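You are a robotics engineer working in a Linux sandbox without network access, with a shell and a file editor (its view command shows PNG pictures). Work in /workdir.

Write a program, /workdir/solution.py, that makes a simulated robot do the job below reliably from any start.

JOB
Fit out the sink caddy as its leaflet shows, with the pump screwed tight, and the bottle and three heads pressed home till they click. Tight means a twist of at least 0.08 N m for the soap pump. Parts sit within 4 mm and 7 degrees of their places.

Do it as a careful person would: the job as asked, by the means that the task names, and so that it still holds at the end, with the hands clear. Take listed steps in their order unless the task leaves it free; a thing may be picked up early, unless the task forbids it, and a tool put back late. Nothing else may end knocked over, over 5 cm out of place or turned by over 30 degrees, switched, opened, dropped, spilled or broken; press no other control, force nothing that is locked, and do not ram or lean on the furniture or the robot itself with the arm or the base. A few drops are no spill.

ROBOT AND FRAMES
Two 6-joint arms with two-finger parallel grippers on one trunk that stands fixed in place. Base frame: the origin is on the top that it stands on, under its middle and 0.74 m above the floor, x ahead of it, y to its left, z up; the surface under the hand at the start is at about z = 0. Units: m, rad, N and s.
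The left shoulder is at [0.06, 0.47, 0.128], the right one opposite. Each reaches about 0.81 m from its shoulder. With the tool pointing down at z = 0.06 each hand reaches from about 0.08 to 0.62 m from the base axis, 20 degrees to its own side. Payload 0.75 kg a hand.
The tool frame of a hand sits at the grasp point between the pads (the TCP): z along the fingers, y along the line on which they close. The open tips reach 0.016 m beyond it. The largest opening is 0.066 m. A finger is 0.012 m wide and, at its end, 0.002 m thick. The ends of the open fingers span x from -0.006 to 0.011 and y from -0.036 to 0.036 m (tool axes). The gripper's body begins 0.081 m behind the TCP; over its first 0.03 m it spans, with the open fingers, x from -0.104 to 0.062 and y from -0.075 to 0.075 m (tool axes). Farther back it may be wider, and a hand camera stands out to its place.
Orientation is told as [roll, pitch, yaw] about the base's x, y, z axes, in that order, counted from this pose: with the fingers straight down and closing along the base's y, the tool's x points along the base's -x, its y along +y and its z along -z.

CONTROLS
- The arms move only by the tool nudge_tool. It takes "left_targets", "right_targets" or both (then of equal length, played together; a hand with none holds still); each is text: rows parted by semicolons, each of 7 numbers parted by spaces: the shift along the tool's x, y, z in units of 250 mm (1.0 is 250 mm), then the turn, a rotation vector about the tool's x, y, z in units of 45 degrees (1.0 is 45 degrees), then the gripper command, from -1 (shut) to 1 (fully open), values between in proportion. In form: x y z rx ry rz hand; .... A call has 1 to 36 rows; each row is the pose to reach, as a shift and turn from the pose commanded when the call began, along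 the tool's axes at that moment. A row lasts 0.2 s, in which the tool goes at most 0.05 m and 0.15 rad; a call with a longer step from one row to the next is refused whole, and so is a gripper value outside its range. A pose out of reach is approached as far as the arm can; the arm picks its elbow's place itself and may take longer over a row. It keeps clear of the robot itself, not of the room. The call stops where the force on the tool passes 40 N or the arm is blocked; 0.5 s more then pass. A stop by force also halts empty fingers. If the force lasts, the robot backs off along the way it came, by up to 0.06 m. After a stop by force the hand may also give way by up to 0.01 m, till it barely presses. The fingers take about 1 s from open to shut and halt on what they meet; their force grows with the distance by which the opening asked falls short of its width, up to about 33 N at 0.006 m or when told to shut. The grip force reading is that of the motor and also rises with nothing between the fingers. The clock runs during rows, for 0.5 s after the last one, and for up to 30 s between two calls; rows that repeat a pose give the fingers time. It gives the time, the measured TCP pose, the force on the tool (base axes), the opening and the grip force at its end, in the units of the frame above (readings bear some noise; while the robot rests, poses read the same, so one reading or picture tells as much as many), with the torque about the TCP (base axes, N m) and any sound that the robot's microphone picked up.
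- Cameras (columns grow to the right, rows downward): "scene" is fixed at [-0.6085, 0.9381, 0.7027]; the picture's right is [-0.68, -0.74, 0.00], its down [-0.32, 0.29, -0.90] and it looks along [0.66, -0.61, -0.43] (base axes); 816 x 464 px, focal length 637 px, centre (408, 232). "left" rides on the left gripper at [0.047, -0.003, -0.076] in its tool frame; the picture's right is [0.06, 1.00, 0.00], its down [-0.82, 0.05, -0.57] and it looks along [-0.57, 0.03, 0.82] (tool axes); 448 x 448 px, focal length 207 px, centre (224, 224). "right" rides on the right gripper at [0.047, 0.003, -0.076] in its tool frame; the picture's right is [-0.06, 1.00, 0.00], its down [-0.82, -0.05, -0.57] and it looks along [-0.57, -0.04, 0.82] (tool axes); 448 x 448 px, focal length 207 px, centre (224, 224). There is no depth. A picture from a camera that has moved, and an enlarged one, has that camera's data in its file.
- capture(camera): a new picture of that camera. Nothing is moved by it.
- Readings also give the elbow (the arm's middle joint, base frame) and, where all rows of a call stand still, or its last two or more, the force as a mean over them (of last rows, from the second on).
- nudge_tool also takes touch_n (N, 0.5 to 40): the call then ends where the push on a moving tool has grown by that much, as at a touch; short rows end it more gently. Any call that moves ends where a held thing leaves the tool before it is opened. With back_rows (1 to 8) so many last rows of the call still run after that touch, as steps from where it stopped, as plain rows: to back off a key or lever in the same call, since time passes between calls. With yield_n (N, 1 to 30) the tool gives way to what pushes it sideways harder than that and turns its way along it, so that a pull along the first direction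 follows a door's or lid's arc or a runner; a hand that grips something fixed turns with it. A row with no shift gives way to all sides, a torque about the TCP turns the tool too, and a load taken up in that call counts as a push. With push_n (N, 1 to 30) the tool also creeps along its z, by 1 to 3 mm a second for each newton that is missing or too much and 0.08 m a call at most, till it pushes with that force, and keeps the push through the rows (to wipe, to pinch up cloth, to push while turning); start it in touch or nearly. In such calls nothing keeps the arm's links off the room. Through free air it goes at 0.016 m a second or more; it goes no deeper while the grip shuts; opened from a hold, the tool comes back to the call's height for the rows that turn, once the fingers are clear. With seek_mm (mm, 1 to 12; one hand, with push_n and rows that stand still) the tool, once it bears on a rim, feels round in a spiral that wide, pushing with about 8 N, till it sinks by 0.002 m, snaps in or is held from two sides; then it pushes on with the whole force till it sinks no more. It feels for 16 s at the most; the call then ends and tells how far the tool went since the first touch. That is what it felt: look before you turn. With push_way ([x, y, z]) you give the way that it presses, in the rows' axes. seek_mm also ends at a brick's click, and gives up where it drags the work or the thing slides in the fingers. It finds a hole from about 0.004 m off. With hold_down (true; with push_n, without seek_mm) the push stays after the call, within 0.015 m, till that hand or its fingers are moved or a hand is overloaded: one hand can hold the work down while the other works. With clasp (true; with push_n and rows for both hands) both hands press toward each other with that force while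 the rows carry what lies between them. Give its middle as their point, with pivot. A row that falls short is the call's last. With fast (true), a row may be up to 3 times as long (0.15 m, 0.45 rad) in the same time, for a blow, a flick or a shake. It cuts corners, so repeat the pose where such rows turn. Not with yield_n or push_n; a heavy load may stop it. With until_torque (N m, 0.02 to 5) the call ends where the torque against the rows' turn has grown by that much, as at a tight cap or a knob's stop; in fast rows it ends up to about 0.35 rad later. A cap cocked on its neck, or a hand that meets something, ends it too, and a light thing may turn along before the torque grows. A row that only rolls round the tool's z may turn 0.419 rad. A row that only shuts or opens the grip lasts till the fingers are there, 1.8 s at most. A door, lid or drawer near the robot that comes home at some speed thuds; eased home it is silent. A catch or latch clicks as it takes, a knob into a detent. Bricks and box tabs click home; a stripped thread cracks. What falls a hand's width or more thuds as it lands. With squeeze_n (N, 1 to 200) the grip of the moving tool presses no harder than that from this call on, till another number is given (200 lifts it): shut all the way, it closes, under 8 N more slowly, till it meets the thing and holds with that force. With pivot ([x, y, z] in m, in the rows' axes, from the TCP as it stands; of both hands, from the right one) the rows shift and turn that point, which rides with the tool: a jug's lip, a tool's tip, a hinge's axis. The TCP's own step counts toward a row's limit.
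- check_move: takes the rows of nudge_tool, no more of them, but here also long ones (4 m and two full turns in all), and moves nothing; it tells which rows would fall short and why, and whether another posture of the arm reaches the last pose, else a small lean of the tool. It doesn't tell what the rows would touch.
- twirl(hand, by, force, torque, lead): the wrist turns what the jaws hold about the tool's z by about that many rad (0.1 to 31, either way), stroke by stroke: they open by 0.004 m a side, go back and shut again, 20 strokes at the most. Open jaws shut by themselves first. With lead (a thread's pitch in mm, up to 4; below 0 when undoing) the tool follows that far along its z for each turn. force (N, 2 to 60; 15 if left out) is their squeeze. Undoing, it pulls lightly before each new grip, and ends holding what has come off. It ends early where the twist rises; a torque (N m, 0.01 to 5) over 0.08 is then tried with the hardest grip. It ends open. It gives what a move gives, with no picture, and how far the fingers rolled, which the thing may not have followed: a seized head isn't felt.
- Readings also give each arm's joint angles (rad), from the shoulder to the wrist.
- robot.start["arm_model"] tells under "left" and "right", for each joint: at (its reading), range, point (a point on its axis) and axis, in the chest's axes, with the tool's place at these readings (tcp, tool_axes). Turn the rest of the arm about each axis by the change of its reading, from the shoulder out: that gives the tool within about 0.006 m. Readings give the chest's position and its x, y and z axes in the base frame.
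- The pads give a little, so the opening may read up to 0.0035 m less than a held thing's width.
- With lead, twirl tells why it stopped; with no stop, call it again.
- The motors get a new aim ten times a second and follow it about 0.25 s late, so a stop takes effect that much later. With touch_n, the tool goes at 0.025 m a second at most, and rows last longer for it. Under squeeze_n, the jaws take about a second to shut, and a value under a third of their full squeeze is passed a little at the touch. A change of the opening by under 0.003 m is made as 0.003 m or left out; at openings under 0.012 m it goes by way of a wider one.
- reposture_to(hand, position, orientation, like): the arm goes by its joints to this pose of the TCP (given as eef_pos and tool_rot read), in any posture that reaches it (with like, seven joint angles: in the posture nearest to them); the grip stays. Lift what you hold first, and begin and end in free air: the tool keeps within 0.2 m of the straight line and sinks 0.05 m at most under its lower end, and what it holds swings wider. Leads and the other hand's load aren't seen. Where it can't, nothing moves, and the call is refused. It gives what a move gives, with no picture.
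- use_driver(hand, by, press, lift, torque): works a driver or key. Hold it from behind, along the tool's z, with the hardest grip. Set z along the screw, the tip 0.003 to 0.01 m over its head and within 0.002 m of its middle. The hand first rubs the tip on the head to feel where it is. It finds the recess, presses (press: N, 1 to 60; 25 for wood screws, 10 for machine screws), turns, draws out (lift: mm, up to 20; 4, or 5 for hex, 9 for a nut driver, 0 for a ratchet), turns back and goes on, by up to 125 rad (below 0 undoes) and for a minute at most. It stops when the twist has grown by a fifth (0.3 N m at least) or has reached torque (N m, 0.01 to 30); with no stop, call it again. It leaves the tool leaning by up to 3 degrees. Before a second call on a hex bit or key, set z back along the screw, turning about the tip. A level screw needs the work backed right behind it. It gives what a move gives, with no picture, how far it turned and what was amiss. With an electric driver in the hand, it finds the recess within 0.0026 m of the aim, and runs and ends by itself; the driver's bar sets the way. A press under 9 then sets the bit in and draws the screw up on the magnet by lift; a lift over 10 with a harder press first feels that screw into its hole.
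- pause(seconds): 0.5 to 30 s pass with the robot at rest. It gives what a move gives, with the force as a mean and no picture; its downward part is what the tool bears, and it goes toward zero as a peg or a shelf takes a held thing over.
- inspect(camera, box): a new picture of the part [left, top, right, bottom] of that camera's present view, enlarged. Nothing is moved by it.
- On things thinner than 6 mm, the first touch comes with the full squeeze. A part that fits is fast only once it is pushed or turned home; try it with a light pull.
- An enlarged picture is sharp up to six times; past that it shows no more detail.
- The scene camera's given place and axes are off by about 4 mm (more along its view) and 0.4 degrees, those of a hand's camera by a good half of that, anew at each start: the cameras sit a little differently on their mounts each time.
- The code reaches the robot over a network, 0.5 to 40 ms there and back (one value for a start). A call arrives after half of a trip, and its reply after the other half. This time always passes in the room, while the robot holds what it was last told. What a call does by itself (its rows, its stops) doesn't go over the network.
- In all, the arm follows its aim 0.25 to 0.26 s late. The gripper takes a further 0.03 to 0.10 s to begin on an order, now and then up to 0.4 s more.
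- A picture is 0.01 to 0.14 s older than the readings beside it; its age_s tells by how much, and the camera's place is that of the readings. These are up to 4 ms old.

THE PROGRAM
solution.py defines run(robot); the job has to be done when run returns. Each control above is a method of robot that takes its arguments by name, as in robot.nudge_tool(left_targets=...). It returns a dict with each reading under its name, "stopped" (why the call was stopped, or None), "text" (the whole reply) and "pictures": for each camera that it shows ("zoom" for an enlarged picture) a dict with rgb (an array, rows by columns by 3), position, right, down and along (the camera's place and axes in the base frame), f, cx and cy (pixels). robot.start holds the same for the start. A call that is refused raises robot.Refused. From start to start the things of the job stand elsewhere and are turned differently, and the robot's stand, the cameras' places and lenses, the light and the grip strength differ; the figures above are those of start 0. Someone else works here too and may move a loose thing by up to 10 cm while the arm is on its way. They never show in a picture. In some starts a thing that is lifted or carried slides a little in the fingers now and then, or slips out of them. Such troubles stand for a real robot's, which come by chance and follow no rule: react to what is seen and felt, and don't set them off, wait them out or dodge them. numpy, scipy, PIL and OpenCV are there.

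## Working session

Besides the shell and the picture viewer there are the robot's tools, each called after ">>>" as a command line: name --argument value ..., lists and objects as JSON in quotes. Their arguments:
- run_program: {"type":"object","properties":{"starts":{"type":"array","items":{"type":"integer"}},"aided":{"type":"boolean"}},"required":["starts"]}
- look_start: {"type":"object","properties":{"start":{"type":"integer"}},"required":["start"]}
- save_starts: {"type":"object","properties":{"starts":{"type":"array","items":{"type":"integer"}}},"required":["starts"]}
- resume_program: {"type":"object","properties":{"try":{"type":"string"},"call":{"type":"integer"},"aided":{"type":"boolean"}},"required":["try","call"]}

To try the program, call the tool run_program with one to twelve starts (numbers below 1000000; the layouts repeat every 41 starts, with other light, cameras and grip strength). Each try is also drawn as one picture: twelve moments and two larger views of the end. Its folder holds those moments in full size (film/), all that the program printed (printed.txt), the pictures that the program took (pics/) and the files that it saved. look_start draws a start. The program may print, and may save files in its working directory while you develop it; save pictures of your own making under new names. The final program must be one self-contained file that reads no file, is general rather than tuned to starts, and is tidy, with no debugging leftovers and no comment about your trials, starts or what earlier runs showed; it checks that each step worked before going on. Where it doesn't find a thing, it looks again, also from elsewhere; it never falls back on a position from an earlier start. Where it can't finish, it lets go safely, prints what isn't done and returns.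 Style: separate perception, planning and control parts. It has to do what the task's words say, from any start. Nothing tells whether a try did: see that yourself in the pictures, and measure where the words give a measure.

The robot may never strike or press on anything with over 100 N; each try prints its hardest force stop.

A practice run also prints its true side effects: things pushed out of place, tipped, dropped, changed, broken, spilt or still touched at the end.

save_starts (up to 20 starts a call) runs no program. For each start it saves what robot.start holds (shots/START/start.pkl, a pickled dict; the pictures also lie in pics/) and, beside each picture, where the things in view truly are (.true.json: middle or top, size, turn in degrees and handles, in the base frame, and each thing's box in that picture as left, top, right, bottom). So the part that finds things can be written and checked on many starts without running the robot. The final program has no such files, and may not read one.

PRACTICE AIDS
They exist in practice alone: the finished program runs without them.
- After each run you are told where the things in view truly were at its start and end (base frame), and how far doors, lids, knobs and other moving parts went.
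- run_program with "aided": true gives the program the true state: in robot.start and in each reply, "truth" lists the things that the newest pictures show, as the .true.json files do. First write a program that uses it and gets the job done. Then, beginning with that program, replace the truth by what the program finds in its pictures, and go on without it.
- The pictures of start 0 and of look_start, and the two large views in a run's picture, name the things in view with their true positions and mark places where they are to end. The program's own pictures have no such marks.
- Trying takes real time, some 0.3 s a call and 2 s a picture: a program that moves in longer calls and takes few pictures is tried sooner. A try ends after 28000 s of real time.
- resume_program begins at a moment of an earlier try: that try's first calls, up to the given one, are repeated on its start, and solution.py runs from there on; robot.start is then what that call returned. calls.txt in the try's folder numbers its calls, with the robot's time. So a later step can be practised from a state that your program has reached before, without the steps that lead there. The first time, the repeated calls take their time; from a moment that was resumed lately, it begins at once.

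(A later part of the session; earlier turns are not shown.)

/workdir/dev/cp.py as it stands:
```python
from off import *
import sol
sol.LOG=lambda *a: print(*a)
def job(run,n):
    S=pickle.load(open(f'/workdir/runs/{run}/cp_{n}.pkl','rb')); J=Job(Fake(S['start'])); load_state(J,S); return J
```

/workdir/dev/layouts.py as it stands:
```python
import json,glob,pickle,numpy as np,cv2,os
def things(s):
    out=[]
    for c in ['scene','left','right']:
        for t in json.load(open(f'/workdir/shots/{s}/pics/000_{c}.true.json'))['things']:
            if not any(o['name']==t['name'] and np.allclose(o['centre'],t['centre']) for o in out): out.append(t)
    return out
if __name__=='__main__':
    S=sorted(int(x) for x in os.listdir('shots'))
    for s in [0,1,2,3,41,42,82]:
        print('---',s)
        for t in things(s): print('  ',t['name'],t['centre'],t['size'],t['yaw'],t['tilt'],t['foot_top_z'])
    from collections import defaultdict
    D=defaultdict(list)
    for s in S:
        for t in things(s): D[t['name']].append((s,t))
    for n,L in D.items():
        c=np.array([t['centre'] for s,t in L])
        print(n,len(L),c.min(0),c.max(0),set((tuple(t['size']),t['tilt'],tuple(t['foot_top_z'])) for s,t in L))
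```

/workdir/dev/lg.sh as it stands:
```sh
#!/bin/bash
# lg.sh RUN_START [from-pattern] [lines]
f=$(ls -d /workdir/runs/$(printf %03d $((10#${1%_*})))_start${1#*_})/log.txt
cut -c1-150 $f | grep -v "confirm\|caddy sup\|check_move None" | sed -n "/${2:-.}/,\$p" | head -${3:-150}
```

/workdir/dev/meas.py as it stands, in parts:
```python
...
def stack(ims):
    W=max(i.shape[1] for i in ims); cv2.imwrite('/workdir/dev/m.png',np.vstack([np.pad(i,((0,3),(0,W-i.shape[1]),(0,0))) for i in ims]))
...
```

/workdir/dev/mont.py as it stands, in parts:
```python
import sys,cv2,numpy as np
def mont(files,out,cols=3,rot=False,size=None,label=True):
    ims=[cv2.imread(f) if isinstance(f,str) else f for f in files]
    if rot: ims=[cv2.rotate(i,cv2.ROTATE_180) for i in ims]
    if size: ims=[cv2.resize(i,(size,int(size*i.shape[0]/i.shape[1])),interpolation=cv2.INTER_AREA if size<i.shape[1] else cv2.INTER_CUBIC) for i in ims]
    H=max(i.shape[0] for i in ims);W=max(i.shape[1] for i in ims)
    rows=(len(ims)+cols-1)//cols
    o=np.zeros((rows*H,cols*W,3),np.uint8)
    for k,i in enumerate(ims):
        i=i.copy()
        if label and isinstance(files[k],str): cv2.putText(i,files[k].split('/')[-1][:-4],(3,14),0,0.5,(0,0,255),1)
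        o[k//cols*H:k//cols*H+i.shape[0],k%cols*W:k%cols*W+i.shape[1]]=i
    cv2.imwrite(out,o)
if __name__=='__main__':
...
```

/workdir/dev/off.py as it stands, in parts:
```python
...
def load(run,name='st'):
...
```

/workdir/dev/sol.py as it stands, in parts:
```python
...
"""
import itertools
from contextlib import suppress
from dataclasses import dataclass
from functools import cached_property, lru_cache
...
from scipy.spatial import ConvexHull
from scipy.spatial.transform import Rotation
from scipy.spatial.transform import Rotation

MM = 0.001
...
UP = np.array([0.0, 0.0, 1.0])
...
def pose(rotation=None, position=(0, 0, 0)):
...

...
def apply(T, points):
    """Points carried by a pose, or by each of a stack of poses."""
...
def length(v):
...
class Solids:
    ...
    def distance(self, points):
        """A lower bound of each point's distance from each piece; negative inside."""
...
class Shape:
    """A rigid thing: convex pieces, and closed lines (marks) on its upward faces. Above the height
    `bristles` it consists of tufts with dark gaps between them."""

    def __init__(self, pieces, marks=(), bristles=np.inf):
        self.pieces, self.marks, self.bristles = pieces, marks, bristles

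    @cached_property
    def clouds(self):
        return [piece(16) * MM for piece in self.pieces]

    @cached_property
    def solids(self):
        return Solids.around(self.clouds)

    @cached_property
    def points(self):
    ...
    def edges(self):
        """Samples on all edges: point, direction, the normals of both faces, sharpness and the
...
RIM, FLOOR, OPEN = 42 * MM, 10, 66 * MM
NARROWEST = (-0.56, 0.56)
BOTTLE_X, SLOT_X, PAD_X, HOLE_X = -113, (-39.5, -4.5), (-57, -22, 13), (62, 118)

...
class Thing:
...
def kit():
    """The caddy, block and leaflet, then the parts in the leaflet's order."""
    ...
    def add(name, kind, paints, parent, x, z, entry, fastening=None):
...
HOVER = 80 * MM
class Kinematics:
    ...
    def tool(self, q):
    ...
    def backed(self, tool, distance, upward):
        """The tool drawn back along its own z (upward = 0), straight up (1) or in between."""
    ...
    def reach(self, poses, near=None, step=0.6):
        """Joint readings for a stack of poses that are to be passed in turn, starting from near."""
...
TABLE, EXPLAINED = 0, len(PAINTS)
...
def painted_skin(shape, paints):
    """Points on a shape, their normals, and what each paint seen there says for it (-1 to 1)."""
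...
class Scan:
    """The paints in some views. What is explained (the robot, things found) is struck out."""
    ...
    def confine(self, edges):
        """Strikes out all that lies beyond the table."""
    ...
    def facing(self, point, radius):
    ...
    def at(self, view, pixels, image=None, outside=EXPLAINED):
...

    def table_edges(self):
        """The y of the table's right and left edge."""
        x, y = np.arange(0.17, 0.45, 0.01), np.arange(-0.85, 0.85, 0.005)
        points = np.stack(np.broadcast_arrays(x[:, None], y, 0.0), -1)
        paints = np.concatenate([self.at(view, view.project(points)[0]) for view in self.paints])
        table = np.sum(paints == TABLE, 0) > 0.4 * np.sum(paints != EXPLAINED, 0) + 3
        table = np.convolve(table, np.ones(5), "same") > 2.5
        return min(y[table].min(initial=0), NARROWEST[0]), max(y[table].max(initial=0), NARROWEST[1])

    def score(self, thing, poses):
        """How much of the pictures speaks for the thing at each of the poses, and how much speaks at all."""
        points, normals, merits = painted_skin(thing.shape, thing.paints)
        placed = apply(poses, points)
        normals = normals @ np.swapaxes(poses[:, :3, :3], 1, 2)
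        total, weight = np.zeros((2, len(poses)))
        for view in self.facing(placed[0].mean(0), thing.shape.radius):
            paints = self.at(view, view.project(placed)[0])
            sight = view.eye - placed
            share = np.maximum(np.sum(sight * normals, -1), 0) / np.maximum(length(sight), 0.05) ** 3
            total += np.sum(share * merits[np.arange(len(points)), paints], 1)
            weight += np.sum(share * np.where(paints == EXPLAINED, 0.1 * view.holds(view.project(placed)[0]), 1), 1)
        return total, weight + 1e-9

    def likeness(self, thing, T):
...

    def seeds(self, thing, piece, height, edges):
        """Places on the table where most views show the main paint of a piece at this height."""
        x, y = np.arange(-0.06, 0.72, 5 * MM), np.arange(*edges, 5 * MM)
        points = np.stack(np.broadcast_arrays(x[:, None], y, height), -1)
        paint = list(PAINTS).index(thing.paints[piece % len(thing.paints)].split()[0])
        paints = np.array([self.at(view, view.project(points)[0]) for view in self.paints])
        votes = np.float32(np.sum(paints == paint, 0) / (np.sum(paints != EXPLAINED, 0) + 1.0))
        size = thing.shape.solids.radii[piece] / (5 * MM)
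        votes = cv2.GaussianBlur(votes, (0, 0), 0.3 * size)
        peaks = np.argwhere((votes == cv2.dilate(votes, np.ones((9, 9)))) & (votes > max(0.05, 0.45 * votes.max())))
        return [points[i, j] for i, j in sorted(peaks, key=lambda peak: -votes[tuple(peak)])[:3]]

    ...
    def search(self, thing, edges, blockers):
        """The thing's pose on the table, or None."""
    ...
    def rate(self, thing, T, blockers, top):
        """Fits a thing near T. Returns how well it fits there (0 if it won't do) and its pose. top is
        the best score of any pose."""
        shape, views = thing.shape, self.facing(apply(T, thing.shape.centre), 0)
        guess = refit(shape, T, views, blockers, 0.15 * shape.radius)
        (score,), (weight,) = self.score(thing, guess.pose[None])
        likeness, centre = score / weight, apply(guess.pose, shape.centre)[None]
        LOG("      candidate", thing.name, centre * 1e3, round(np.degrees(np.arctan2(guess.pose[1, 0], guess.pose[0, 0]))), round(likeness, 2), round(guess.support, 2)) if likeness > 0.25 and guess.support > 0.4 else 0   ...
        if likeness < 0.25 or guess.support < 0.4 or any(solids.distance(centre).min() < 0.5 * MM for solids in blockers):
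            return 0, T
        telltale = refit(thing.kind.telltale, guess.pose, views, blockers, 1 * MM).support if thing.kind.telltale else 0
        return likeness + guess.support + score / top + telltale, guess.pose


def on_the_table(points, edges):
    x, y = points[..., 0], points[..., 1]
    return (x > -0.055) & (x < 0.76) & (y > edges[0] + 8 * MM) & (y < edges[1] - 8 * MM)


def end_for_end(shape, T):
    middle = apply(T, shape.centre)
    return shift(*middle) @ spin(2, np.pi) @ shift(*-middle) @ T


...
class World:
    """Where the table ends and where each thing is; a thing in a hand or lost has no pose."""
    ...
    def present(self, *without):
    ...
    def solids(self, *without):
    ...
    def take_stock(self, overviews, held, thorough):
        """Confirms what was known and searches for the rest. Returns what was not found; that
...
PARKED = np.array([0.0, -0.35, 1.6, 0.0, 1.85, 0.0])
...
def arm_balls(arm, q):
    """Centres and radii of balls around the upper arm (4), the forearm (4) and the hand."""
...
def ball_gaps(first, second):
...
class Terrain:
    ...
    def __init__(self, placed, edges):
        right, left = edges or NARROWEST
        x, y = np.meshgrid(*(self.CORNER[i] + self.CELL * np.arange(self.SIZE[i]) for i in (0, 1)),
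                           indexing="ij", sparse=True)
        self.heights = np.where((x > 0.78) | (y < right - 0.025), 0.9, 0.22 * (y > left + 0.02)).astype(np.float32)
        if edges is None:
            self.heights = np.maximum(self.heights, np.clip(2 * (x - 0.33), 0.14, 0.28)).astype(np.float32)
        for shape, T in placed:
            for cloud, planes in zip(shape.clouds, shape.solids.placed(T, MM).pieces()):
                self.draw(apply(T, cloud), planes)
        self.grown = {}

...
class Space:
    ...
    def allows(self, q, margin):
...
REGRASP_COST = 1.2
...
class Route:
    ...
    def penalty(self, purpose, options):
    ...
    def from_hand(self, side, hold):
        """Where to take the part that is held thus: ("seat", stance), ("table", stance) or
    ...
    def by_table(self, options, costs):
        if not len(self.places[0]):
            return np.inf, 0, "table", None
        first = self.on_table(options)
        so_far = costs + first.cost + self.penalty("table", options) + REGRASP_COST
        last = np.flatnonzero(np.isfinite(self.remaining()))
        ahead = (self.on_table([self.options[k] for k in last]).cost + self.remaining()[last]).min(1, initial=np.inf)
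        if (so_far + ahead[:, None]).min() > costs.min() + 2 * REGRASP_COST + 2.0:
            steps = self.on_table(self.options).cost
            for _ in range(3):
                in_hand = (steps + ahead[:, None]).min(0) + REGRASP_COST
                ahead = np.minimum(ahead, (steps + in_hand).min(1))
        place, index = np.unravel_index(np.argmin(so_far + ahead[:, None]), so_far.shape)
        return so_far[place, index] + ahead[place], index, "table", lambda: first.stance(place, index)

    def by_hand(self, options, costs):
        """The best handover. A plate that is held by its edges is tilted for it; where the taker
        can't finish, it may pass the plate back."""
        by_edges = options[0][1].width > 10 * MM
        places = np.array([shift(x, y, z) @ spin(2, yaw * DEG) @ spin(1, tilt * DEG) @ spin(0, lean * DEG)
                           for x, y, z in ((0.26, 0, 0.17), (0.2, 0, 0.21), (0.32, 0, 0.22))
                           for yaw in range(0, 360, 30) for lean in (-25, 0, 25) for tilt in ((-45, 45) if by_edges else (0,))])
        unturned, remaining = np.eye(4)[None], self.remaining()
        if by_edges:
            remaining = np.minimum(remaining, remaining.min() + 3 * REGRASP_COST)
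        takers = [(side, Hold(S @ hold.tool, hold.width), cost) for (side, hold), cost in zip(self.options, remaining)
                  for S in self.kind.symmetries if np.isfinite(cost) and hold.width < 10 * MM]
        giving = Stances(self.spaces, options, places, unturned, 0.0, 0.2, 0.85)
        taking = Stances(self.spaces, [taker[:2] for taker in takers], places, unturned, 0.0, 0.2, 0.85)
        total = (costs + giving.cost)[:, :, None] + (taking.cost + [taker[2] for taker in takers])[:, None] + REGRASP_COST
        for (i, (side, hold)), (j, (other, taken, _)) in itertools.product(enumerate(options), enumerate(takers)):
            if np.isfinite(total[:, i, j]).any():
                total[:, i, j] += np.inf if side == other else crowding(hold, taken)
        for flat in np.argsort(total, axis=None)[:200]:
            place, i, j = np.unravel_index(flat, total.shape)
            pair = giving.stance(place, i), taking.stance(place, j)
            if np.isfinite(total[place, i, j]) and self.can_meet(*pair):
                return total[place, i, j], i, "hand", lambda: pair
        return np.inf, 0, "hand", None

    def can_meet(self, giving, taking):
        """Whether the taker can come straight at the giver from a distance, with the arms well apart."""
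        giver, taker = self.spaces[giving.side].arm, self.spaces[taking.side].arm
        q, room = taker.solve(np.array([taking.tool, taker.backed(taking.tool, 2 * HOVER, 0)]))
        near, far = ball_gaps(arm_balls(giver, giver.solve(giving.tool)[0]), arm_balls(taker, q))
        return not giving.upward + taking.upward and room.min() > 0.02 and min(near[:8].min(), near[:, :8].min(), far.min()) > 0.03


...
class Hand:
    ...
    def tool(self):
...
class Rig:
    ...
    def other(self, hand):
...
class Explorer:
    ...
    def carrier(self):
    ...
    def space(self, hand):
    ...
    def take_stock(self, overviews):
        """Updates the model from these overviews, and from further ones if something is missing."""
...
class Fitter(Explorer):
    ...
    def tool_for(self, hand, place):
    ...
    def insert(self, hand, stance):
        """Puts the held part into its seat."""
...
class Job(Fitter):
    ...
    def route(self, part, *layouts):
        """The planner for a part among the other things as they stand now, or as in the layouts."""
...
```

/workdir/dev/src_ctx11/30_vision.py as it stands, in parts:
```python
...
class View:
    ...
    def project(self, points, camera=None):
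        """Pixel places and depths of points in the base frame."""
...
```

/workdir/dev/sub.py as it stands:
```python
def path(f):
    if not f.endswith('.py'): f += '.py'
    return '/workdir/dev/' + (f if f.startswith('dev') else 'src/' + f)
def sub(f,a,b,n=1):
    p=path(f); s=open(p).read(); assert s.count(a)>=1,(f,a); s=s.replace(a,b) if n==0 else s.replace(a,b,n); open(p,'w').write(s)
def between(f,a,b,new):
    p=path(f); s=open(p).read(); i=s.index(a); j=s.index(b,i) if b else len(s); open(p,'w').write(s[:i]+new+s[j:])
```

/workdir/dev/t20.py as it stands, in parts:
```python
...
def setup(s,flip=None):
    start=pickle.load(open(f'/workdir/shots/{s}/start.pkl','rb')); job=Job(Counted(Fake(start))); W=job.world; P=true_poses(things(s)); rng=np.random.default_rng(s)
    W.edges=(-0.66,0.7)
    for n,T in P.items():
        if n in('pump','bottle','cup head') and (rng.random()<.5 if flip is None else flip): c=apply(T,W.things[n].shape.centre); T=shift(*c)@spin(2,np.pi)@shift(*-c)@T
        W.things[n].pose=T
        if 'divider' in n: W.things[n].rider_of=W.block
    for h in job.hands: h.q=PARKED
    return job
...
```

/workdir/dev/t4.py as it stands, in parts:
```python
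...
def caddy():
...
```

```bash
cd /workdir && python3 - <<'E'
import sys; sys.path.insert(0,'dev')
from sub import *
sub('00_head',"from scipy.spatial.transform import Rotation\nfrom scipy.spatial.transform import Rotation\n","from scipy.spatial.transform import Rotation\n")
sub('00_head',"import itertools\n","import itertools\nfrom collections import namedtuple\n")
sub('10_shapes',"NARROWEST = (-0.56, 0.56)\n","""Edges = namedtuple("Edges", "near far right left")
SMALLEST_TABLE = Edges(-0.055, 0.63, -0.56, 0.56)
""")
between('40_detection',"    def table_edges(self):","    def score(",'''    def table_span(self, points):
        """The first and the last of these rows of points that shows the table."""
        paints = np.concatenate([self.at(view, view.project(points)[0]) for view in self.paints], 1)
        table = np.sum(paints == TABLE, 1) > 0.33 * np.sum(paints != EXPLAINED, 1) + 3
        return points[np.convolve(table, np.ones(5), "same") > 2.5, 0]

    def table_edges(self):
        least = SMALLEST_TABLE
        x = self.table_span(grid(np.arange(-0.2, 0.8, 0.005), np.arange(-0.5, 0.5, 0.02), 0))[:, 0]
        y = self.table_span(grid(np.arange(0.17, 0.45, 0.01), np.arange(-0.85, 0.85, 0.005), 0).swapaxes(0, 1))[:, 1]
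        return Edges(x.min(initial=least.near), x.max(initial=least.far),
                     y.min(initial=least.right), y.max(initial=least.left))

''')
sub('40_detection','"""The first and the last of these rows of points that shows the table."""','"""The first point of each of these rows of points that shows the table."""')
sub('40_detection','''        x, y = np.arange(-0.06, 0.72, 5 * MM), np.arange(*edges, 5 * MM)
        points = np.stack(np.broadcast_arrays(x[:, None], y, height), -1)
''','''        points = grid(np.arange(edges.near, edges.far, 5 * MM), np.arange(edges.right, edges.left, 5 * MM), height)
''')
between('40_detection',"def on_the_table(","def end_for_end",'''def grid(x, y, z):
    return np.stack(np.broadcast_arrays(x[:, None], y, float(z)), -1)


def on_the_table(points, edges):
    x, y = points[..., 0], points[..., 1]
    return np.min([x - edges.near, edges.far - x, y - edges.right, edges.left - y], 0) > 8 * MM


''')
sub('40_detection','''    def seeds(self''','''    def witnesses(self, thing, T):
        """From how many places the thing's own paints are seen at this pose."""
        points, _, merits = painted_skin(thing.shape, thing.paints)
        placed = apply(T, points)
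        return len({view.station for view in self.facing(placed.mean(0), 0)
                    if merits[np.arange(len(points)), self.at(view, view.project(placed)[0])].mean() > 0.2})

    def seeds(self''')
sub('40_detection','''        if likeness < 0.25 or guess.support < 0.4 or any(solids.distance(centre).min() < 0.5 * MM for solids in blockers):
''','''        if likeness < 0.25 or guess.support < 0.4 or self.witnesses(thing, guess.pose) < 2 \\
                or any(solids.distance(centre).min() < 0.5 * MM for solids in blockers):
''')
sub('40_detection',"round(likeness, 2), round(guess.support, 2)) if","round(likeness, 2), round(guess.support, 2), self.witnesses(thing, guess.pose)) if")
sub('50_space',"        right, left = edges or NARROWEST\n","        _, far, right, left = edges or SMALLEST_TABLE\n")
sub('50_space',"np.where((x > 0.78) |","np.where((x > far) |")
E
grep -n "class Station" -A12 dev/src/30_vision.py; grep -n "edges" dev/devtools.py dev/t24.py dev/t25.py; cat dev/t24.py | head -40; cat dev/planall.sh; cat dev/build.py
```

```text
8:class Station:
9-    """A camera standing still, with the state of the robot at that time."""
10-    camera: str
11-    joints: dict
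12-    gaps: dict
13-    pose: np.ndarray = None
14-    robot: Solids = None
15-
16-
17-class View:
18-    """One picture, plain or enlarged, from a station."""
19-
20-    def __init__(self, station, picture):
dev/devtools.py:102:    S = dict(n=R.n, clicks=(ex.rig.clicks, ex.rig.pops, ex.unheard), start=R.start, edges=W.edges, surveys=ex.surveys, things={n: (t.pose, t.rider_of and t.rider_of.name, t.packed, t.fitted, t.fast) for n, t in W.things.items()},
dev/devtools.py:114:    W = ex.world; W.edges = S['edges']; ex.surveys = S.get('surveys', 1)
dev/t24.py:6:    scan=Scan(views); edges=scan.table_edges(); scan.confine(edges); scan.explain(CADDY,X['caddy']); bl=[CADDY.solids.placed(X['caddy'])]; items=[]
dev/t24.py:7:    print(r,np.round(edges,3),'%.1f'%(time.time()-t0),end=' | ')
dev/t24.py:9:        t=K[n]; g=scan.search(t,edges,bl)
dev/t25.py:5:    scan=Scan(views); scan.confine(scan.table_edges()); scan.explain(CADDY,X['caddy'])
from off import *
cv2.setNumThreads(1); ims=[]
for r in sys.argv[1:]:
    rig,G,X=load(r); views=[v for S,vs in G[:12] for v in vs[1:]]; TT=truth(r); P=true_poses(TT); K=kit(); t0=time.time()
    off=X['caddy'][:3,3]-P['caddy'][:3,3]
    scan=Scan(views); edges=scan.table_edges(); scan.confine(edges); scan.explain(CADDY,X['caddy']); bl=[CADDY.solids.placed(X['caddy'])]; items=[]
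    print(r,np.round(edges,3),'%.1f'%(time.time()-t0),end=' | ')
    for n in ['leaflet','block','bottle','blue pad','yellow pad','red pad','cup head','cup handle','dish head','pump','dish handle','pump head']:
        t=K[n]; g=scan.search(t,edges,bl)
        if g is None: print(n,'NONE',end=' | '); continue
        c=apply(g.pose,t.shape.centre); d=min([length(c-off-apply(T,t.shape.centre)) for m,T in P.items() if m==n or m[-3:]==n[-3:]=='pad'],default=np.nan)
        print('%s %.2f %.2f %.0f'%(n,g.likeness,g.support,d*1e3),end=' | ')
        scan.explain(t.shape,g.pose); bl.append(t.shape.solids.placed(g.pose)); items.append((t.shape,g.pose))
        if n=='block':
            for x in (0,-.045): T=g.pose@shift(x,0,.004); scan.explain(DIVIDER,T); items.append((DIVIDER,T))
    print('%.1fs'%(time.time()-t0))
    if len(sys.argv)==2:
        for sh,T in items:
            c=apply(T,sh.centre); v=min(views,key=lambda v:length(v.project(c)[0]-224)+300*length(v.eye-c)); u=v.project(c)[0]; R=int(sh.radius/v.pixel_size(c)*1.2)*3
            im=overlay(v,[(sh,T)],3); ims.append(cv2.resize(cv2.getRectSubPix(im,(2*R,2*R),tuple(3*u)),(270,270),interpolation=cv2.INTER_AREA))
        mont(ims,'dev/m.png',5)
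cd /workdir
(FLIP=0 python3 dev/t20.py $(seq 0 40) > /tmp/a.txt 2>&1 & FLIP=1 python3 dev/t20.py $(seq 0 40) > /tmp/b.txt 2>&1; wait)
for f in a b; do echo $f; grep -i "error" /tmp/$f.txt; grep FAIL /tmp/$f.txt | awk -F'|' '{split($1,a," "); printf "%s:",a[1]; for(i=1;i<=NF;i++) if($i~/FAIL/) printf " [%d]%s",i,$i; print ""}'; done
import glob,sys,re
def source(final=False,extra=(),upto='99'):
    out=[]
    for f in [f for f in sorted(glob.glob('/workdir/dev/src/*.py')) if f.split('/')[-1][:2]<=upto]+list(extra):
        for l in open(f):
            if final and l.rstrip().endswith('#DEV'): continue
            out.append(l)
    return ''.join(out)
if __name__=='__main__':
    a=sys.argv[1:]
    if a==['final']: s=source(True)
    else: s=source(False,['/workdir/dev/devtools.py']+a)
    open('/workdir/solution.py','w').write(s); open('/workdir/dev/sol.py','w').write(source(False,['/workdir/dev/devtools.py']))
    compile(s,'solution.py','exec'); print(len(s.splitlines()),'lines')
```

```bash
cd /workdir && python3 - <<'E'
import sys; sys.path.insert(0,'dev')
from sub import *
sub('devtools',"W.edges = S['edges']","W.edges = S['edges'] if len(S['edges']) == 4 else Edges(-0.07, 0.68, *S['edges'])")
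E
sed -i 's/W.edges=(-0.66,0.7)/W.edges=Edges(-0.07,float(os.environ.get("FAR",0.68)),-0.66,0.7)/' dev/t20.py
python3 dev/build.py && cat > dev/t63.py <<'E'
from off import *
import sol,glob
cv2.setNumThreads(1)
sol.LOG=lambda *a:None
seen=set()
runs=[]
for run in sorted(glob.glob('/workdir/runs/06[0-8]_*/st1.pkl')):
    s=int(run[:-8].split('start')[1])
    if s not in seen: runs.append(run[:-8]); seen.add(s)
for run in runs[int(sys.argv[1])::2]:
    rig,out,X=load(run,'st1'); W=World(); W.caddy.pose=X['caddy']; t0=time.time()
    ov=[vs for S,vs in out]
    miss=W.take_stock(ov,[],False)
    scan=Scan([v for g in ov for v in g[1:]]); scan.confine(W.edges)
    wit={t.name:scan.witnesses(t,t.pose) for t in W.present() if t.rider_of is None}
    print(run[-11:],np.round(W.edges,3),[m.name for m in miss],sorted(wit.items(),key=lambda e:e[1])[:3],'%.0fs'%(time.time()-t0),flush=True)
E
cd dev; (timeout 560 python3 t63.py 0 > /tmp/a.txt 2>&1 & timeout 560 python3 t63.py 1 > /tmp/b.txt 2>&1; wait); cat /tmp/a.txt /tmp/b.txt | cut -c1-170
```

```text
3087 lines
060_start10 [-0.12  0.68 -0.72  0.62] [] [('leaflet', 3), ('dish head', 3), ('blue pad', 3)] 10s
060_start12 [-0.07  0.73 -0.71  0.62] [] [('cup handle', 2), ('yellow pad', 2), ('dish handle', 3)] 8s
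060_start14 [-0.07  0.73 -0.67  0.67] [] [('pump head', 2), ('leaflet', 3), ('cup handle', 3)] 8s
060_start16 [-0.12  0.68 -0.67  0.67] [] [('caddy', 2), ('leaflet', 3), ('bottle', 3)] 9s
/060_start8 [-0.07  0.73 -0.67  0.67] [] [('leaflet', 3), ('cup handle', 3), ('dish head', 3)] 9s
061_start18 [-0.07  0.68 -0.77  0.56] [] [('dish handle', 2), ('cup handle', 2), ('cup head', 2)] 8s
061_start20 [-0.06  0.74 -0.71  0.62] [] [('dish handle', 2), ('blue pad', 2), ('bottle', 3)] 8s
061_start23 [-0.07  0.73 -0.67  0.67] [] [('pump', 2), ('leaflet', 3), ('pump head', 3)] 8s
061_start25 [-0.12  0.68 -0.61  0.72] [] [('leaflet', 3), ('bottle', 3), ('pump head', 3)] 9s
061_start27 [-0.07  0.73 -0.76  0.57] ['cup head'] [('dish handle', 2), ('cup handle', 2), ('blue pad', 2)] 8s
062_start29 [-0.12  0.69 -0.71  0.62] [] [('leaflet', 3), ('pump head', 3), ('cup handle', 3)] 8s
062_start31 [-0.12  0.68 -0.77  0.57] [] [('cup handle', 2), ('cup head', 2), ('leaflet', 3)] 9s
063_start22 [-0.07  0.73 -0.77  0.56] ['dish head'] [('cup handle', 2), ('leaflet', 3), ('bottle', 3)] 8s
063_start35 [-0.07  0.73 -0.77  0.57] [] [('cup handle', 2), ('cup head', 2), ('leaflet', 3)] 8s
063_start37 [-0.12  0.69 -0.62  0.71] [] [('pump head', 2), ('dish head', 2), ('caddy', 3)] 8s
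063_start39 [-0.12  0.69 -0.62  0.71] [] [('blue pad', 2), ('leaflet', 3), ('bottle', 3)] 9s
063_start41 [-0.07  0.72 -0.57  0.77] [] [('leaflet', 3), ('block', 3), ('bottle', 3)] 9s
068_start69 [-0.07  0.73 -0.77  0.57] [] [('leaflet', 3), ('bottle', 3), ('pump', 3)] 9s
068_start78 [-0.12  0.69 -0.62  0.71] [] [('dish head', 2), ('caddy', 3), ('leaflet', 3)] 8s
060_start11 [-0.07  0.73 -0.71  0.62] [] [('pump head', 3), ('dish handle', 3), ('cup head', 3)] 10s
060_start13 [-0.07  0.73 -0.71  0.61] [] [('cup handle', 2), ('cup head', 2), ('leaflet', 3)] 8s
060_start15 [-0.12  0.69 -0.62  0.72] [] [('block', 2), ('yellow pad', 2), ('leaflet', 3)] 8s
060_start17 [-0.17  0.64 -0.57  0.77] ['yellow pad'] [('block', 2), ('pump', 2), ('caddy', 3)] 8s
/060_start9 [-0.12  0.69 -0.67  0.67] [] [('caddy', 3), ('leaflet', 3), ('pump head', 3)] 9s
061_start19 [-0.07  0.73 -0.67  0.67] [] [('leaflet', 3), ('pump', 3), ('pump head', 3)] 8s
061_start21 [-0.12  0.68 -0.62  0.71] [] [('pump head', 2), ('caddy', 3), ('leaflet', 3)] 10s
061_start24 [-0.07  0.73 -0.77  0.57] [] [('leaflet', 3), ('pump', 3), ('pump head', 3)] 9s
061_start26 [-0.12  0.69 -0.72  0.62] [] [('leaflet', 2), ('pump', 3), ('pump head', 3)] 9s
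062_start28 [-0.07  0.73 -0.77  0.57] [] [('dish handle', 2), ('leaflet', 3), ('bottle', 3)] 8s
062_start30 [-0.07  0.73 -0.67  0.67] [] [('dish head', 2), ('pump', 3), ('blue pad', 3)] 7s
062_start33 [-0.12  0.68 -0.77  0.57] [] [('blue pad', 2), ('leaflet', 3), ('bottle', 3)] 8s
063_start34 [-0.07  0.73 -0.72  0.61] [] [('pump head', 2), ('caddy', 3), ('leaflet', 3)] 9s
063_start36 [-0.07  0.73 -0.77  0.56] [] [('pump', 2), ('leaflet', 3), ('red pad', 3)] 9s
063_start38 [-0.07  0.73 -0.67  0.67] [] [('pump', 3), ('dish handle', 3), ('caddy', 4)] 8s
063_start40 [-0.07  0.73 -0.67  0.67] [] [('caddy', 2), ('cup handle', 2), ('dish head', 2)] 8s
068_start65 [-0.07  0.73 -0.77  0.57] [] [('leaflet', 3), ('pump', 3), ('pump head', 3)] 9s
068_start70 [-0.12  0.69 -0.71  0.62] [] [('caddy', 3), ('leaflet', 3), ('pump head', 3)] 9s
```

```bash
cd /workdir && python3 - <<'E'
import sys; sys.path.insert(0,'dev')
from sub import *
between('40_detection',"    def witnesses(","    def seeds(",'''    def evidence(self, thing, T):
        """How much of the thing shows its own paints at this pose, summed over the places seen from."""
        points, _, merits = painted_skin(thing.shape, thing.paints)
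        placed, shares = apply(T, points), {}
        for view in self.facing(placed.mean(0), 0):
            share = merits[np.arange(len(points)), self.at(view, view.project(placed)[0])].mean()
            shares[view.station] = max(share, shares.get(view.station, 0))
        return sum(shares.values())

''')
sub('40_detection',"self.witnesses(thing, guess.pose) < 2","self.evidence(thing, guess.pose) < 0.5")
sub('40_detection',"self.witnesses(thing, guess.pose)) if","round(self.evidence(thing, guess.pose), 2)) if")
E
python3 dev/build.py; cd dev; sed -i 's/scan.witnesses(t,t.pose)/round(scan.evidence(t,t.pose),2)/' t63.py; cat > t64.py <<'E'
from off import *
import sol
sol.LOG=print
rig,out,X=load('/workdir/runs/068_start65','st6')
scan=Scan([v for S,vs in out for v in vs[1:]])
edges=scan.table_edges(); scan.confine(edges); print(edges)
print(scan.search(kit()['pump head'],edges,[]))
E
python3 t64.py; (timeout 560 python3 t63.py 0 > /tmp/a.txt 2>&1 & timeout 560 python3 t63.py 1 > /tmp/b.txt 2>&1; wait); cat /tmp/a.txt /tmp/b.txt | sed 's/np.float64//g' | cut -c1-11,38-120
```

```text
3089 lines
Edges(near=np.float64(-0.0749999999999999), far=np.float64(0.7300000000000009), right=np.float64(-0.56), left=np.float64(0.56))
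None
060_start10 [] [('dish head', (1.38)), ('blue pad', (1.43)), ('leaflet', (1.57))] 11s
060_start12 [] [('dish head', (1.41)), ('yellow pad', (1.48)), ('leaflet', (1.81))] 9s
060_start14 [] [('pump head', (1.3)), ('leaflet', (1.56)), ('dish head', (1.6))] 9s
060_start16 [] [('dish head', (0.97)), ('leaflet', (1.76)), ('pump head', (1.76))] 9s
/060_start8 [] [('dish head', (1.34)), ('leaflet', (1.47)), ('blue pad', (1.57))] 9s
061_start18 [] [('leaflet', (1.06)), ('red pad', (1.48)), ('blue pad', (1.72))] 8s
061_start20 [] [('dish head', (1.26)), ('blue pad', (1.3)), ('red pad', (1.72))] 8s
061_start23 [] [('dish head', (1.18)), ('pump', (1.45)), ('leaflet', (1.47))] 8s
061_start25 [] [('dish head', (1.49)), ('leaflet', (1.63)), ('blue pad', (2.02))] 9s
061_start27 [] [('cup head', (1.0)), ('blue pad', (1.08)), ('dish head', (1.18))] 10s
062_start29 [] [('dish head', (0.99)), ('leaflet', (1.58)), ('pump head', (1.72))] 9s
062_start31 [] [('dish head', (1.18)), ('leaflet', (1.56)), ('cup handle', (1.91))] 9s
063_start22 ['dish head'] [('leaflet', (1.37)), ('blue pad', (1.81)), ('cup handle', (1.98))] 
063_start35 [] [('leaflet', (1.33)), ('blue pad', (1.46)), ('red pad', (1.75))] 9s
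063_start37 [] [('dish head', (0.71)), ('pump head', (1.56)), ('leaflet', (1.67))] 8s
063_start39 [] [('blue pad', (1.08)), ('dish head', (1.37)), ('red pad', (1.65))] 9s
063_start41 [] [('pump', (1.66)), ('leaflet', (1.68)), ('dish head', (2.08))] 9s
068_start69 [] [('leaflet', (1.49)), ('dish head', (1.74)), ('red pad', (1.81))] 8s
068_start78 [] [('dish head', (0.71)), ('pump head', (1.58)), ('leaflet', (1.66))] 7s
060_start11 [] [('pump head', (1.78)), ('dish head', (1.89)), ('leaflet', (1.9))] 11s
060_start13 [] [('leaflet', (1.43)), ('dish head', (1.49)), ('blue pad', (1.73))] 8s
060_start15 [] [('yellow pad', (1.45)), ('leaflet', (1.58)), ('dish head', (1.91))] 8s
060_start17 [] [('yellow pad', (0.68)), ('dish head', (1.28)), ('pump', (1.49))] 8s
/060_start9 [] [('pump head', (1.56)), ('leaflet', (1.62)), ('dish head', (1.76))] 8s
061_start19 [] [('leaflet', (1.49)), ('pump', (1.87)), ('blue pad', (1.88))] 8s
061_start21 [] [('dish head', (1.02)), ('pump head', (1.44)), ('leaflet', (1.71))] 9s
061_start24 [] [('dish head', (1.42)), ('blue pad', (1.45)), ('leaflet', (1.49))] 9s
061_start26 [] [('dish head', (0.96)), ('leaflet', (1.23)), ('pump head', (1.36))] 9s
062_start28 [] [('leaflet', (1.44)), ('dish head', (1.7)), ('dish handle', (1.81))] 9s
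062_start30 [] [('dish head', (0.75)), ('blue pad', (1.16)), ('leaflet', (1.98))] 8s
062_start33 [] [('blue pad', (1.38)), ('leaflet', (1.62)), ('yellow pad', (1.65))] 9s
063_start34 [] [('dish head', (1.56)), ('pump head', (1.62)), ('leaflet', (1.64))] 9s
063_start36 [] [('dish head', (1.27)), ('leaflet', (1.44)), ('pump', (1.65))] 10s
063_start38 [] [('dish head', (1.52)), ('leaflet', (1.59)), ('red pad', (1.99))] 8s
063_start40 [] [('dish head', (0.83)), ('red pad', (1.48)), ('leaflet', (1.6))] 8s
068_start65 [] [('dish head', (1.36)), ('leaflet', (1.4)), ('blue pad', (1.42))] 8s
068_start70 [] [('dish head', (1.15)), ('pump head', (1.32)), ('leaflet', (1.56))] 8s
```

```bash
cd /workdir; grep -n "seek dish head" runs/063_start22/log.txt | head -3; sed -n 1,12p dev/t43.py; dev/lg.sh 68_78 "CHECKPOINT first divider 206" 40
```

```text
30:   seek dish head [ 530.7  -525.24   21.65]
from t20 import *
def gap(a,b):
    return PALM.solids.placed(a.tool).distance(apply(b.tool,np.vstack([hand_points(round(b.gap,3),6*MM),skin_of(PALM,14*MM)]))).min()*1e3
for s in map(int,sys.argv[1:]):
    job=setup(s); W=job.world; out=[]
    for p in W.parts[:2]:
        seat=W.seat_of(p); txt=''; held=None
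        if p.pose is None: p.pose=seat; continue
        try:
            for k in range(5):
                if held is None: st=job.route(p).from_rest(); txt+=lean(st); held=(st.side,st.hold); p.pose=p.rider_of=None
                what,st=job.route(p).from_hand(*held)
```

```bash
cd /workdir/dev && cat > t64.py <<'E'
from off import *
import sol
sol.LOG=print
for run,st,n in (('068_start65','st6','pump head'),('063_start22','st1','dish head')):
    rig,out,X=load('/workdir/runs/'+run,st)
    scan=Scan([v for S,vs in out for v in vs[1:]])
    edges=Edges(-0.07,0.73,-0.77,0.56); scan.confine(edges)
    print(scan.search(kit()[n],edges,[]) is not None)
E
python3 t64.py; grep -n "TROUBLE" ../runs/068_start78/log.txt | head -8; grep -n "CHECKPOINT" ../runs/068_start78/log.txt | head -8
```

```text
False
      candidate dish head [[ 530.94 -525.42   21.65]] -7 0.78 0.77 0.45
False
50:TROUBLE 130 dropped on purpose
84:TROUBLE 208 there is no free way for the arm
103:TROUBLE 272 there is no free way for the arm
135:TROUBLE 358 there is no free way for the arm
159:TROUBLE 422 there is no free way for the arm
211:TROUBLE 560 there is no free way for the arm
227:TROUBLE 593 dropped on purpose
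276:TROUBLE 728 there is no free way for the arm
36:CHECKPOINT first divider 114 t 161.9 cpu 16
46:CHECKPOINT picked 127 t 186.9 cpu 20
69:CHECKPOINT first divider 192 t 251.3 cpu 23
80:CHECKPOINT picked 206 t 277.3 cpu 31
99:CHECKPOINT first divider 270 t 348.3 cpu 38
120:CHECKPOINT first divider 338 t 433.6 cpu 45
131:CHECKPOINT picked 356 t 464.9 cpu 53
155:CHECKPOINT first divider 420 t 532.7 cpu 60
```

```bash
cd /workdir/dev && cat > t64.py <<'E'
from cp import *
J=job('068_start65',861); t=J.world.things['pump head']
rig,out,X=load('/workdir/runs/068_start65','st6')
scan=Scan([v for S,vs in out for v in vs[1:]])
print(scan.evidence(t,t.pose),scan.likeness(t,t.pose))
E
python3 t64.py; sed -n 69,85p ../runs/068_start78/log.txt | cut -c1-160; cat > t65.py <<'E'
from cp import *
J=job('068_start78',206); p=J.world.things['first divider']; h=J.carrier()
purpose,(g,t)=J.route(p).from_hand(h.side,h.load.hold)
print(purpose,g.tool[:3,3],t.tool[:3,3],t.tool[:3,2])
o=J.rig.other(h)
h.q=h.arm.reach(J.tool_for(h,g.place)[None])[0]; o.q=PARKED
T=h.tool@h.load.pose
goal=o.arm.reach(o.arm.backed(T@t.hold.tool,2*HOVER,0)[None])[0]
S=J.space(o)
print(goal,[c(goal[None],0.004) for c in (S.spares_robot,S.fits_hand,S.fits_arm)])
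c,r=arm_balls(o.arm,goal[None])
print(ball_gaps((c[:, :4], r[:4]), (c[:, 8:], r[8:])).min(), np.min(length(c[:, 8:] - apply(o.arm.base, -0.12 * UP)) - r[8:], 1), ball_gaps((c,r),S.other).min())
try: S.path(PARKED,goal); print('ok')
except Trouble as e: print(e)
print('parked',[c(PARKED[None],0.004) for c in (S.spares_robot,S.fits_hand,S.fits_arm)],ball_gaps(arm_balls(o.arm,PARKED),S.other).min())
E
python3 t65.py
```

```text
0.17355371900826447 0.6980770413801699
CHECKPOINT first divider 192 t 251.3 cpu 23
   route first divider hand 5.96
   pick left lean 12 up 0.0 cost 0.74 [416.14 220.71  19.51]
  [5] first divider sup 1.00 seen 250 moved [-0.   0.3 -0. ] mm [ 0.  -0.  -0.2] deg
   call 195 check_move None {'every row is in reach': ''}
  [6] first divider sup 1.00 seen 250 moved [-0.  -0.2 -0. ] mm [ 0. -0. -0.] deg
   eased in [ 0.42 -0.47 -0.51] [-0.5 -0.4  1.3]
   touch [ 0.54 -0.56 -1.42] [-0.02  0.14  4.78]
   touch [ 0.54 -0.56 -1.42] [-0.24  0.55  7.21]
   grasp gap 0.0547
  [7] first divider in the hand sup 1.00 seen 214 moved [-0.  -0.2  0. ] mm [-0.1  0.  -0.1] deg
CHECKPOINT picked 206 t 277.3 cpu 31
   route first divider hand 5.21
   hand left lean 51 up 0.0 cost 1.48 [184.63   3.82 239.28]
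  [8] first divider in the hand sup 1.00 seen 214 moved [-0.1  0.   0. ] mm [-0.  -0.   0.1] deg
TROUBLE 208 there is no free way for the arm
   confirm caddy 0.92 5.33 0.87
   route first divider hand 5.21
hand [0.18 0.   0.24] [ 0.18 -0.04  0.25] [ 0.08  0.73 -0.68]
[ 1.13 -0.51  1.82  0.23  1.05 -1.68] [array([ True]), array([ True]), array([False])]
0.18497744881439332 [0.41] 0.11583575020271256
there is no free way for the arm
parked [array([ True]), array([ True]), array([ True])] 0.3830820726093759
```

```bash
cd /workdir && python3 - <<'E'
import sys; sys.path.insert(0,'dev')
from sub import *
sub('40_detection',"self.evidence(thing, guess.pose) < 0.5","self.evidence(thing, guess.pose) < 0.35")
sub('55_regrasp','''    @cached_property
    def starts(self):''','''    def whim(self, purpose, count):
        """Random costs for some places, so that a step that has failed is tried elsewhere."""
        weight = self.penalty(purpose, self.options).sum()
        return np.random.default_rng(int(10 * weight)).uniform(0, 2 * weight, (count, 1))

    @cached_property
    def starts(self):''')
sub('55_regrasp','''        so_far = costs + first.cost + self.penalty("table", options) + REGRASP_COST
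''','''        so_far = costs + first.cost + self.penalty("table", options) + self.whim("table", len(first.cost)) + REGRASP_COST
''')
sub('55_regrasp','''        total = (costs + giving.cost)[:, :, None] + (taking.cost + [taker[2] for taker in takers])[:, None] + REGRASP_COST
''','''        giving.cost += self.whim("hand", len(places))
        total = (costs + giving.cost)[:, :, None] + (taking.cost + [taker[2] for taker in takers])[:, None] + REGRASP_COST
''')
sub('55_regrasp','''        return not giving.upward + taking.upward and room.min() > 0.02 and min(near[:8].min(), near[:, :8].min(), far.min()) > 0.03
''','''        return not giving.upward + taking.upward and room.min() > 0.02 and self.spaces[taking.side].allows(q, 20 * MM).all() \\
            and min(near[:8].min(), near[:, :8].min(), far.min()) > 0.03
''')
E
python3 dev/build.py; cd dev; python3 t65.py; cat chain.py; sed -n 1,60p ../runs/068_start69/log.txt >/dev/null; grep -n "TROUBLE" ../runs/068_start69/log.txt | cut -c1-120 | head -30
```

```text
3096 lines
   route first divider hand 5.23
hand [ 0.3  -0.    0.25] [ 0.32 -0.04  0.26] [-0.29  0.68 -0.68]
[ 0.5   0.23  1.    0.79  1.74 -2.57] [array([ True]), array([ True]), array([ True])]
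0.13572534679080656 [0.52] 0.11583575020271258
ok
parked [array([ True]), array([ True]), array([ True])] 0.3692263018163778
from cp import *
import time
def show(s): return '%s lean %d slant %.2f cost %.2f w %d at %s'%(s.side,round(np.degrees(np.arccos(-s.tool[2,2]))),s.tool[2,1],s.cost,s.hold.width*1e3,(s.tool[:3,3]*1e3).round())
def chain(J,p,quiet=False):
    keep=p.pose,p.rider_of; say=(lambda *a:0) if quiet else print; n=0
    try:
      for _ in range(6):
        t=time.time(); s=J.route(p).from_rest(); say('  pick',show(s),round(time.time()-t,1)); side,hold=s.side,s.hold; p.pose=p.rider_of=None; n+=1
        for _ in range(3):
            t=time.time(); purpose,s=J.route(p).from_hand(side,hold)
            if purpose!='hand': break
            say('  hand',show(s[0]),show(s[1]),round(time.time()-t,1)); side,hold=s[1].side,s[1].hold; n+=1
        say('  ',purpose,show(s),round(s.place[2,2],1),round(time.time()-t,1))
        if purpose=='seat': break
        p.pose=s.place
      else: n=0
    except Trouble as e: say('  FAIL',e); n=0
    p.pose,p.rider_of=keep; return n
sol.LOG=lambda *a:0
if __name__=='__main__':
  for a in sys.argv[1:]:
    run,n,name=a.split(':'); J=job(run,int(n)); p=J.world.things[name]; print(a,(apply(p.pose,p.shape.centre)*1e3).round(),p.pose[:3,2].round(2)); R=J.route(p)
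    print('   starts',[(s[0],round(np.degrees(np.arccos(-h.tool[2,2])))) for (s,h),c in zip(R.options,R.starts.cost[0]) if np.isfinite(c)],'finishes',np.isfinite(R.finishes.cost).sum()); chain(J,p)
50:TROUBLE 135 dropped on purpose
168:TROUBLE 369 the first divider does not sit right yet
183:TROUBLE 394 the first divider does not go in
191:TROUBLE 402 a pose is out of the arm's reach
209:TROUBLE 464 there is no free way for the arm
288:TROUBLE 625 dropped on purpose
333:TROUBLE 742 the second divider was not found
351:TROUBLE 804 no way was found to bring the second divider to its place
403:TROUBLE 922 no way was found to bring the second divider to its place
446:TROUBLE 1038 no way was found to bring the second divider to its place
480:TROUBLE 1154 no way was found to bring the second divider to its place
633:TROUBLE 1373 dropped on purpose
720:TROUBLE 1529 dropped on purpose
775:TROUBLE 1644 dropped on purpose
791:TROUBLE 1708 the cup handle in the hand is not where it was expected
863:TROUBLE 1891 dropped on purpose
886:TROUBLE 2008 no way was found to bring the dish head to its place
899:TROUBLE 2070 no way was found to bring the dish head to its place
912:TROUBLE 2134 no way was found to bring the dish head to its place
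934:TROUBLE 2250 no way was found to bring the dish head to its place
956:TROUBLE 2368 no way was found to bring the dish head to its place
971:TROUBLE 2395 dropped on purpose
1097:TROUBLE 2675 dropped on purpose
1161:TROUBLE 2825 the yellow pad does not sit right yet
1183:TROUBLE 2869 the yellow pad does not sit right yet
1189:TROUBLE 2878 the yellow pad is not where it was expected
```

```bash
cd /workdir && sed -n 112,210p runs/068_start69/log.txt | grep -v "confirm\|caddy sup\|check_move" | cut -c1-130
```

```text
   at 4.0 [-0.26  0.31 35.76] [1.3 5.  0.5]
   at 0.0 [ 1.4  -0.63 36.02] [-1.6 -4.4 -0.2]
   at -3.0 [ 1.56  0.96 32.17] [-0.8 -1.8  3.6]
   bear 2.5 [ 1.07  0.24 31.45] [0.3 0.4 4.6] 0.0028
   at 4.0 [-0.56 -1.2  36.08] [-1.2 -4.1  0.1]
   at 0.0 [-0.25  0.65 32.82] [-0.9 -0.9  0.5]
   at -3.0 [-0.17  1.02 31.62] [-1.2 -0.7  4.2]
   bear 2.5 [-1.02  0.72 31.01] [-0.3  2.   6.4] 0.0028
   bear 2.5 [-0.85  0.77 30.75] [-1.  -0.2  5.9] 0.0028
   at 4.0 [ 1.06  0.36 38.28] [ 0.5  2.1 -0.3]
   at 0.0 [ 0.73  1.78 34.96] [0.7 1.2 0.6]
   at -3.0 [-0.09  1.48 31.93] [-1.5  0.5  5.1]
   bear 2.5 [-1.38  0.   30.56] [-0.1  1.4  4.3] 0.0028
   bear 2.5 [-1.75  0.14 29.98] [-1.  -2.2  3.8] 0.0028
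   bear 2.5 [-1.84  0.39 29.69] [-1.5 -0.8  5.3] 0.0028
   at 4.0 [-0.6  -1.2  35.18] [-1.2 -4.2  0.1]
   at 0.0 [-0.44 -0.5  33.47] [-1.3 -4.   0. ]
   at -3.0 [-0.02  1.07 32.01] [-1.1 -1.9  5.8]
   bear 2.5 [-1.84  1.2  29.38] [-1.   2.1  5. ] 0.0028
   bear 2.0 [-2.13  0.93 29.16] [-0.1  1.5  5.6] 0.0028
   bear 3.5 [-3.23  1.02 27.56] [-1.5 -0.5  6. ] 0.0028
   bear 2.7 [-3.45  1.82 26.91] [-0.7  1.   7.4] 0.0028
   bear 4.2 [-5.48  1.07 24.48] [-1.1 -1.3  4.8] 0.0028
   bear 3.0 [-6.35  1.66 22.66] [-2.3 -2.7  4. ] 0.0028
   bear 2.1 [-6.33  2.52 22.18] [-1.6 -1.9  4.1] 0.0028
   bear 3.6 [-6.68  2.66 21.59] [-1.4 -2.9  4.4] 0.0028
   bear 5.1 [-6.9   2.62 20.73] [-1.3 -1.   7.1] 0.0028
   bear 4.6 [-7.09  2.93 19.81] [-1.7  1.3  8.8] 0.0028
   bear 4.2 [-7.24  2.82 19.32] [-1.9 -4.1  6.7] 0.0028
   bear 5.7 [-7.69  3.13 18.2 ] [-0.2 -0.7  9. ] 0.0028
   bear 5.1 [-7.78  3.27 17.81] [-1.2 -0.5  8.5] 0.0028
   bear 6.6 [-8.1   3.35 16.59] [-1.1  0.8 10.6] 0.0028
   bear 6.0 [-8.23  3.41 15.76] [-0.3 -0.7  9.8] 0.0028
   bear 5.6 [-8.36  3.28 15.45] [-1.8 -2.1  8.3] 0.0028
   bear 7.1 [-8.24  3.6  14.35] [-0.8 -0.1 12.2] 0.0028
   bear 6.5 [-8.88  3.31 13.62] [-0.8  0.4 10.6] 0.0028
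   bear 8.0 [-8.73  3.33 12.71] [-1.2 -1.9 10.6] 0.0028
   bear 7.6 [-8.62  3.37 11.68] [-0.8  1.5 12.9] 0.0028
   bear 7.1 [-8.78  3.22 10.94] [-1.3 -3.6 11. ] 0.0028
   bear 8.6 [-9.    3.48  9.92] [-0.6  1.4 14.8] 0.0028
   bear 8.1 [-8.71  3.44  9.45] [-1.  -2.5 11.7] 0.0028
   bear 9.6 [-8.93  3.71  8.43] [-0.6  1.2 12.9] 0.0028
   bear 9.1 [-8.74  3.53  7.77] [ 0.4  0.7 14.7] 0.0028
   bear 10.6 [-9.1   3.22  6.73] [-0.3 -1.4 13.8] 0.0028
   bear 10.0 [-8.75  3.47  5.84] [-0.6 -1.4 14.9] 0.0028
   bear 9.6 [-8.61  3.08  5.47] [-1.3 -2.2 14.5] 0.0028
   bear 11.1 [-8.66  3.41  4.71] [ 0.5  0.5 15.3] 0.0028
   bear 12.6 [-8.81  3.32  3.48] [-0.1 -0.7 17.9] 0.0028
   bear 12.0 [-8.47  3.13  3.34] [ 0.3 -0.8 17.6] 0.0028
   bear 0.5 [-7.29  2.75  3.35] [-1.98 -2.23  0.33] 0.0028
  [16] snap down
  [19] first divider sup 0.66 seen 608 moved [-0.1  0.1 -0. ] mm [-0.8 -2.4 -0. ] deg
   misfit [24.97  4.53  9.01]
CHECKPOINT released 369 t 573.7 cpu 59
TROUBLE 369 the first divider does not sit right yet
CHECKPOINT first divider 369 t 573.7 cpu 59
   reseat left lean 24 up 0.0 cost 0.21 [384.92 -14.97  92.49]
  [20] first divider sup 0.81 seen 124 moved [-0.8 -0.  -0.6] mm [-0.6 -0.1  0.9] deg
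  [21] first divider sup 0.83 seen 164 moved [ 0.5 -0.3  0.4] mm [0.2 0.1 0.2] deg
   eased in [ 0.82  0.12 -0.24] [-1.3  3.2  0.3]
   grasp gap 0.0029
   lifted 28.0 [-2.   0.   7.2]
   bear 2.0 [-2.24 -0.02 27.22] [-1.1  0.3  4.3] 0.0028
   bear 3.5 [-2.78 -0.34 26.68] [-1.1  1.   4.8] 0.0029
   bear 5.0 [-5.74  0.83 24.13] [-3.9  5.1  4.8] 0.0029
   bear 3.7 [-5.53  0.48 23.83] [-0.8  0.8  7.2] 0.0029
   bear 5.2 [-5.8   0.38 23.63] [-2.1  2.6  7.4] 0.0029
   bear 6.7 [-5.56  0.86 23.43] [-0.5  0.6  9.8] 0.0029
TROUBLE 394 the first divider does not go in
CHECKPOINT first divider 394 t 626.0 cpu 63
   route first divider seat 0.14
   seat left lean 15 up 0.0 cost 0.14 [393.52 -18.01  68.21]
  [22] first divider in the hand sup 0.87 seen 152 moved [ 0.9 -0.4 -2.2] mm [-1.  -2.1 -0.3] deg
  [25] first divider sup 0.96 seen 548 moved [-0.4  0.1  0.4] mm [-0.5 -0.1 -0.2] deg
TROUBLE 402 a pose is out of the arm's reach
CHECKPOINT first divider 464 t 705.5 cpu 70
   route first divider seat 0.64
   seat left lean 15 up 0.0 cost 0.14 [393.81 -17.66  68.18]
TROUBLE 464 there is no free way for the arm
```

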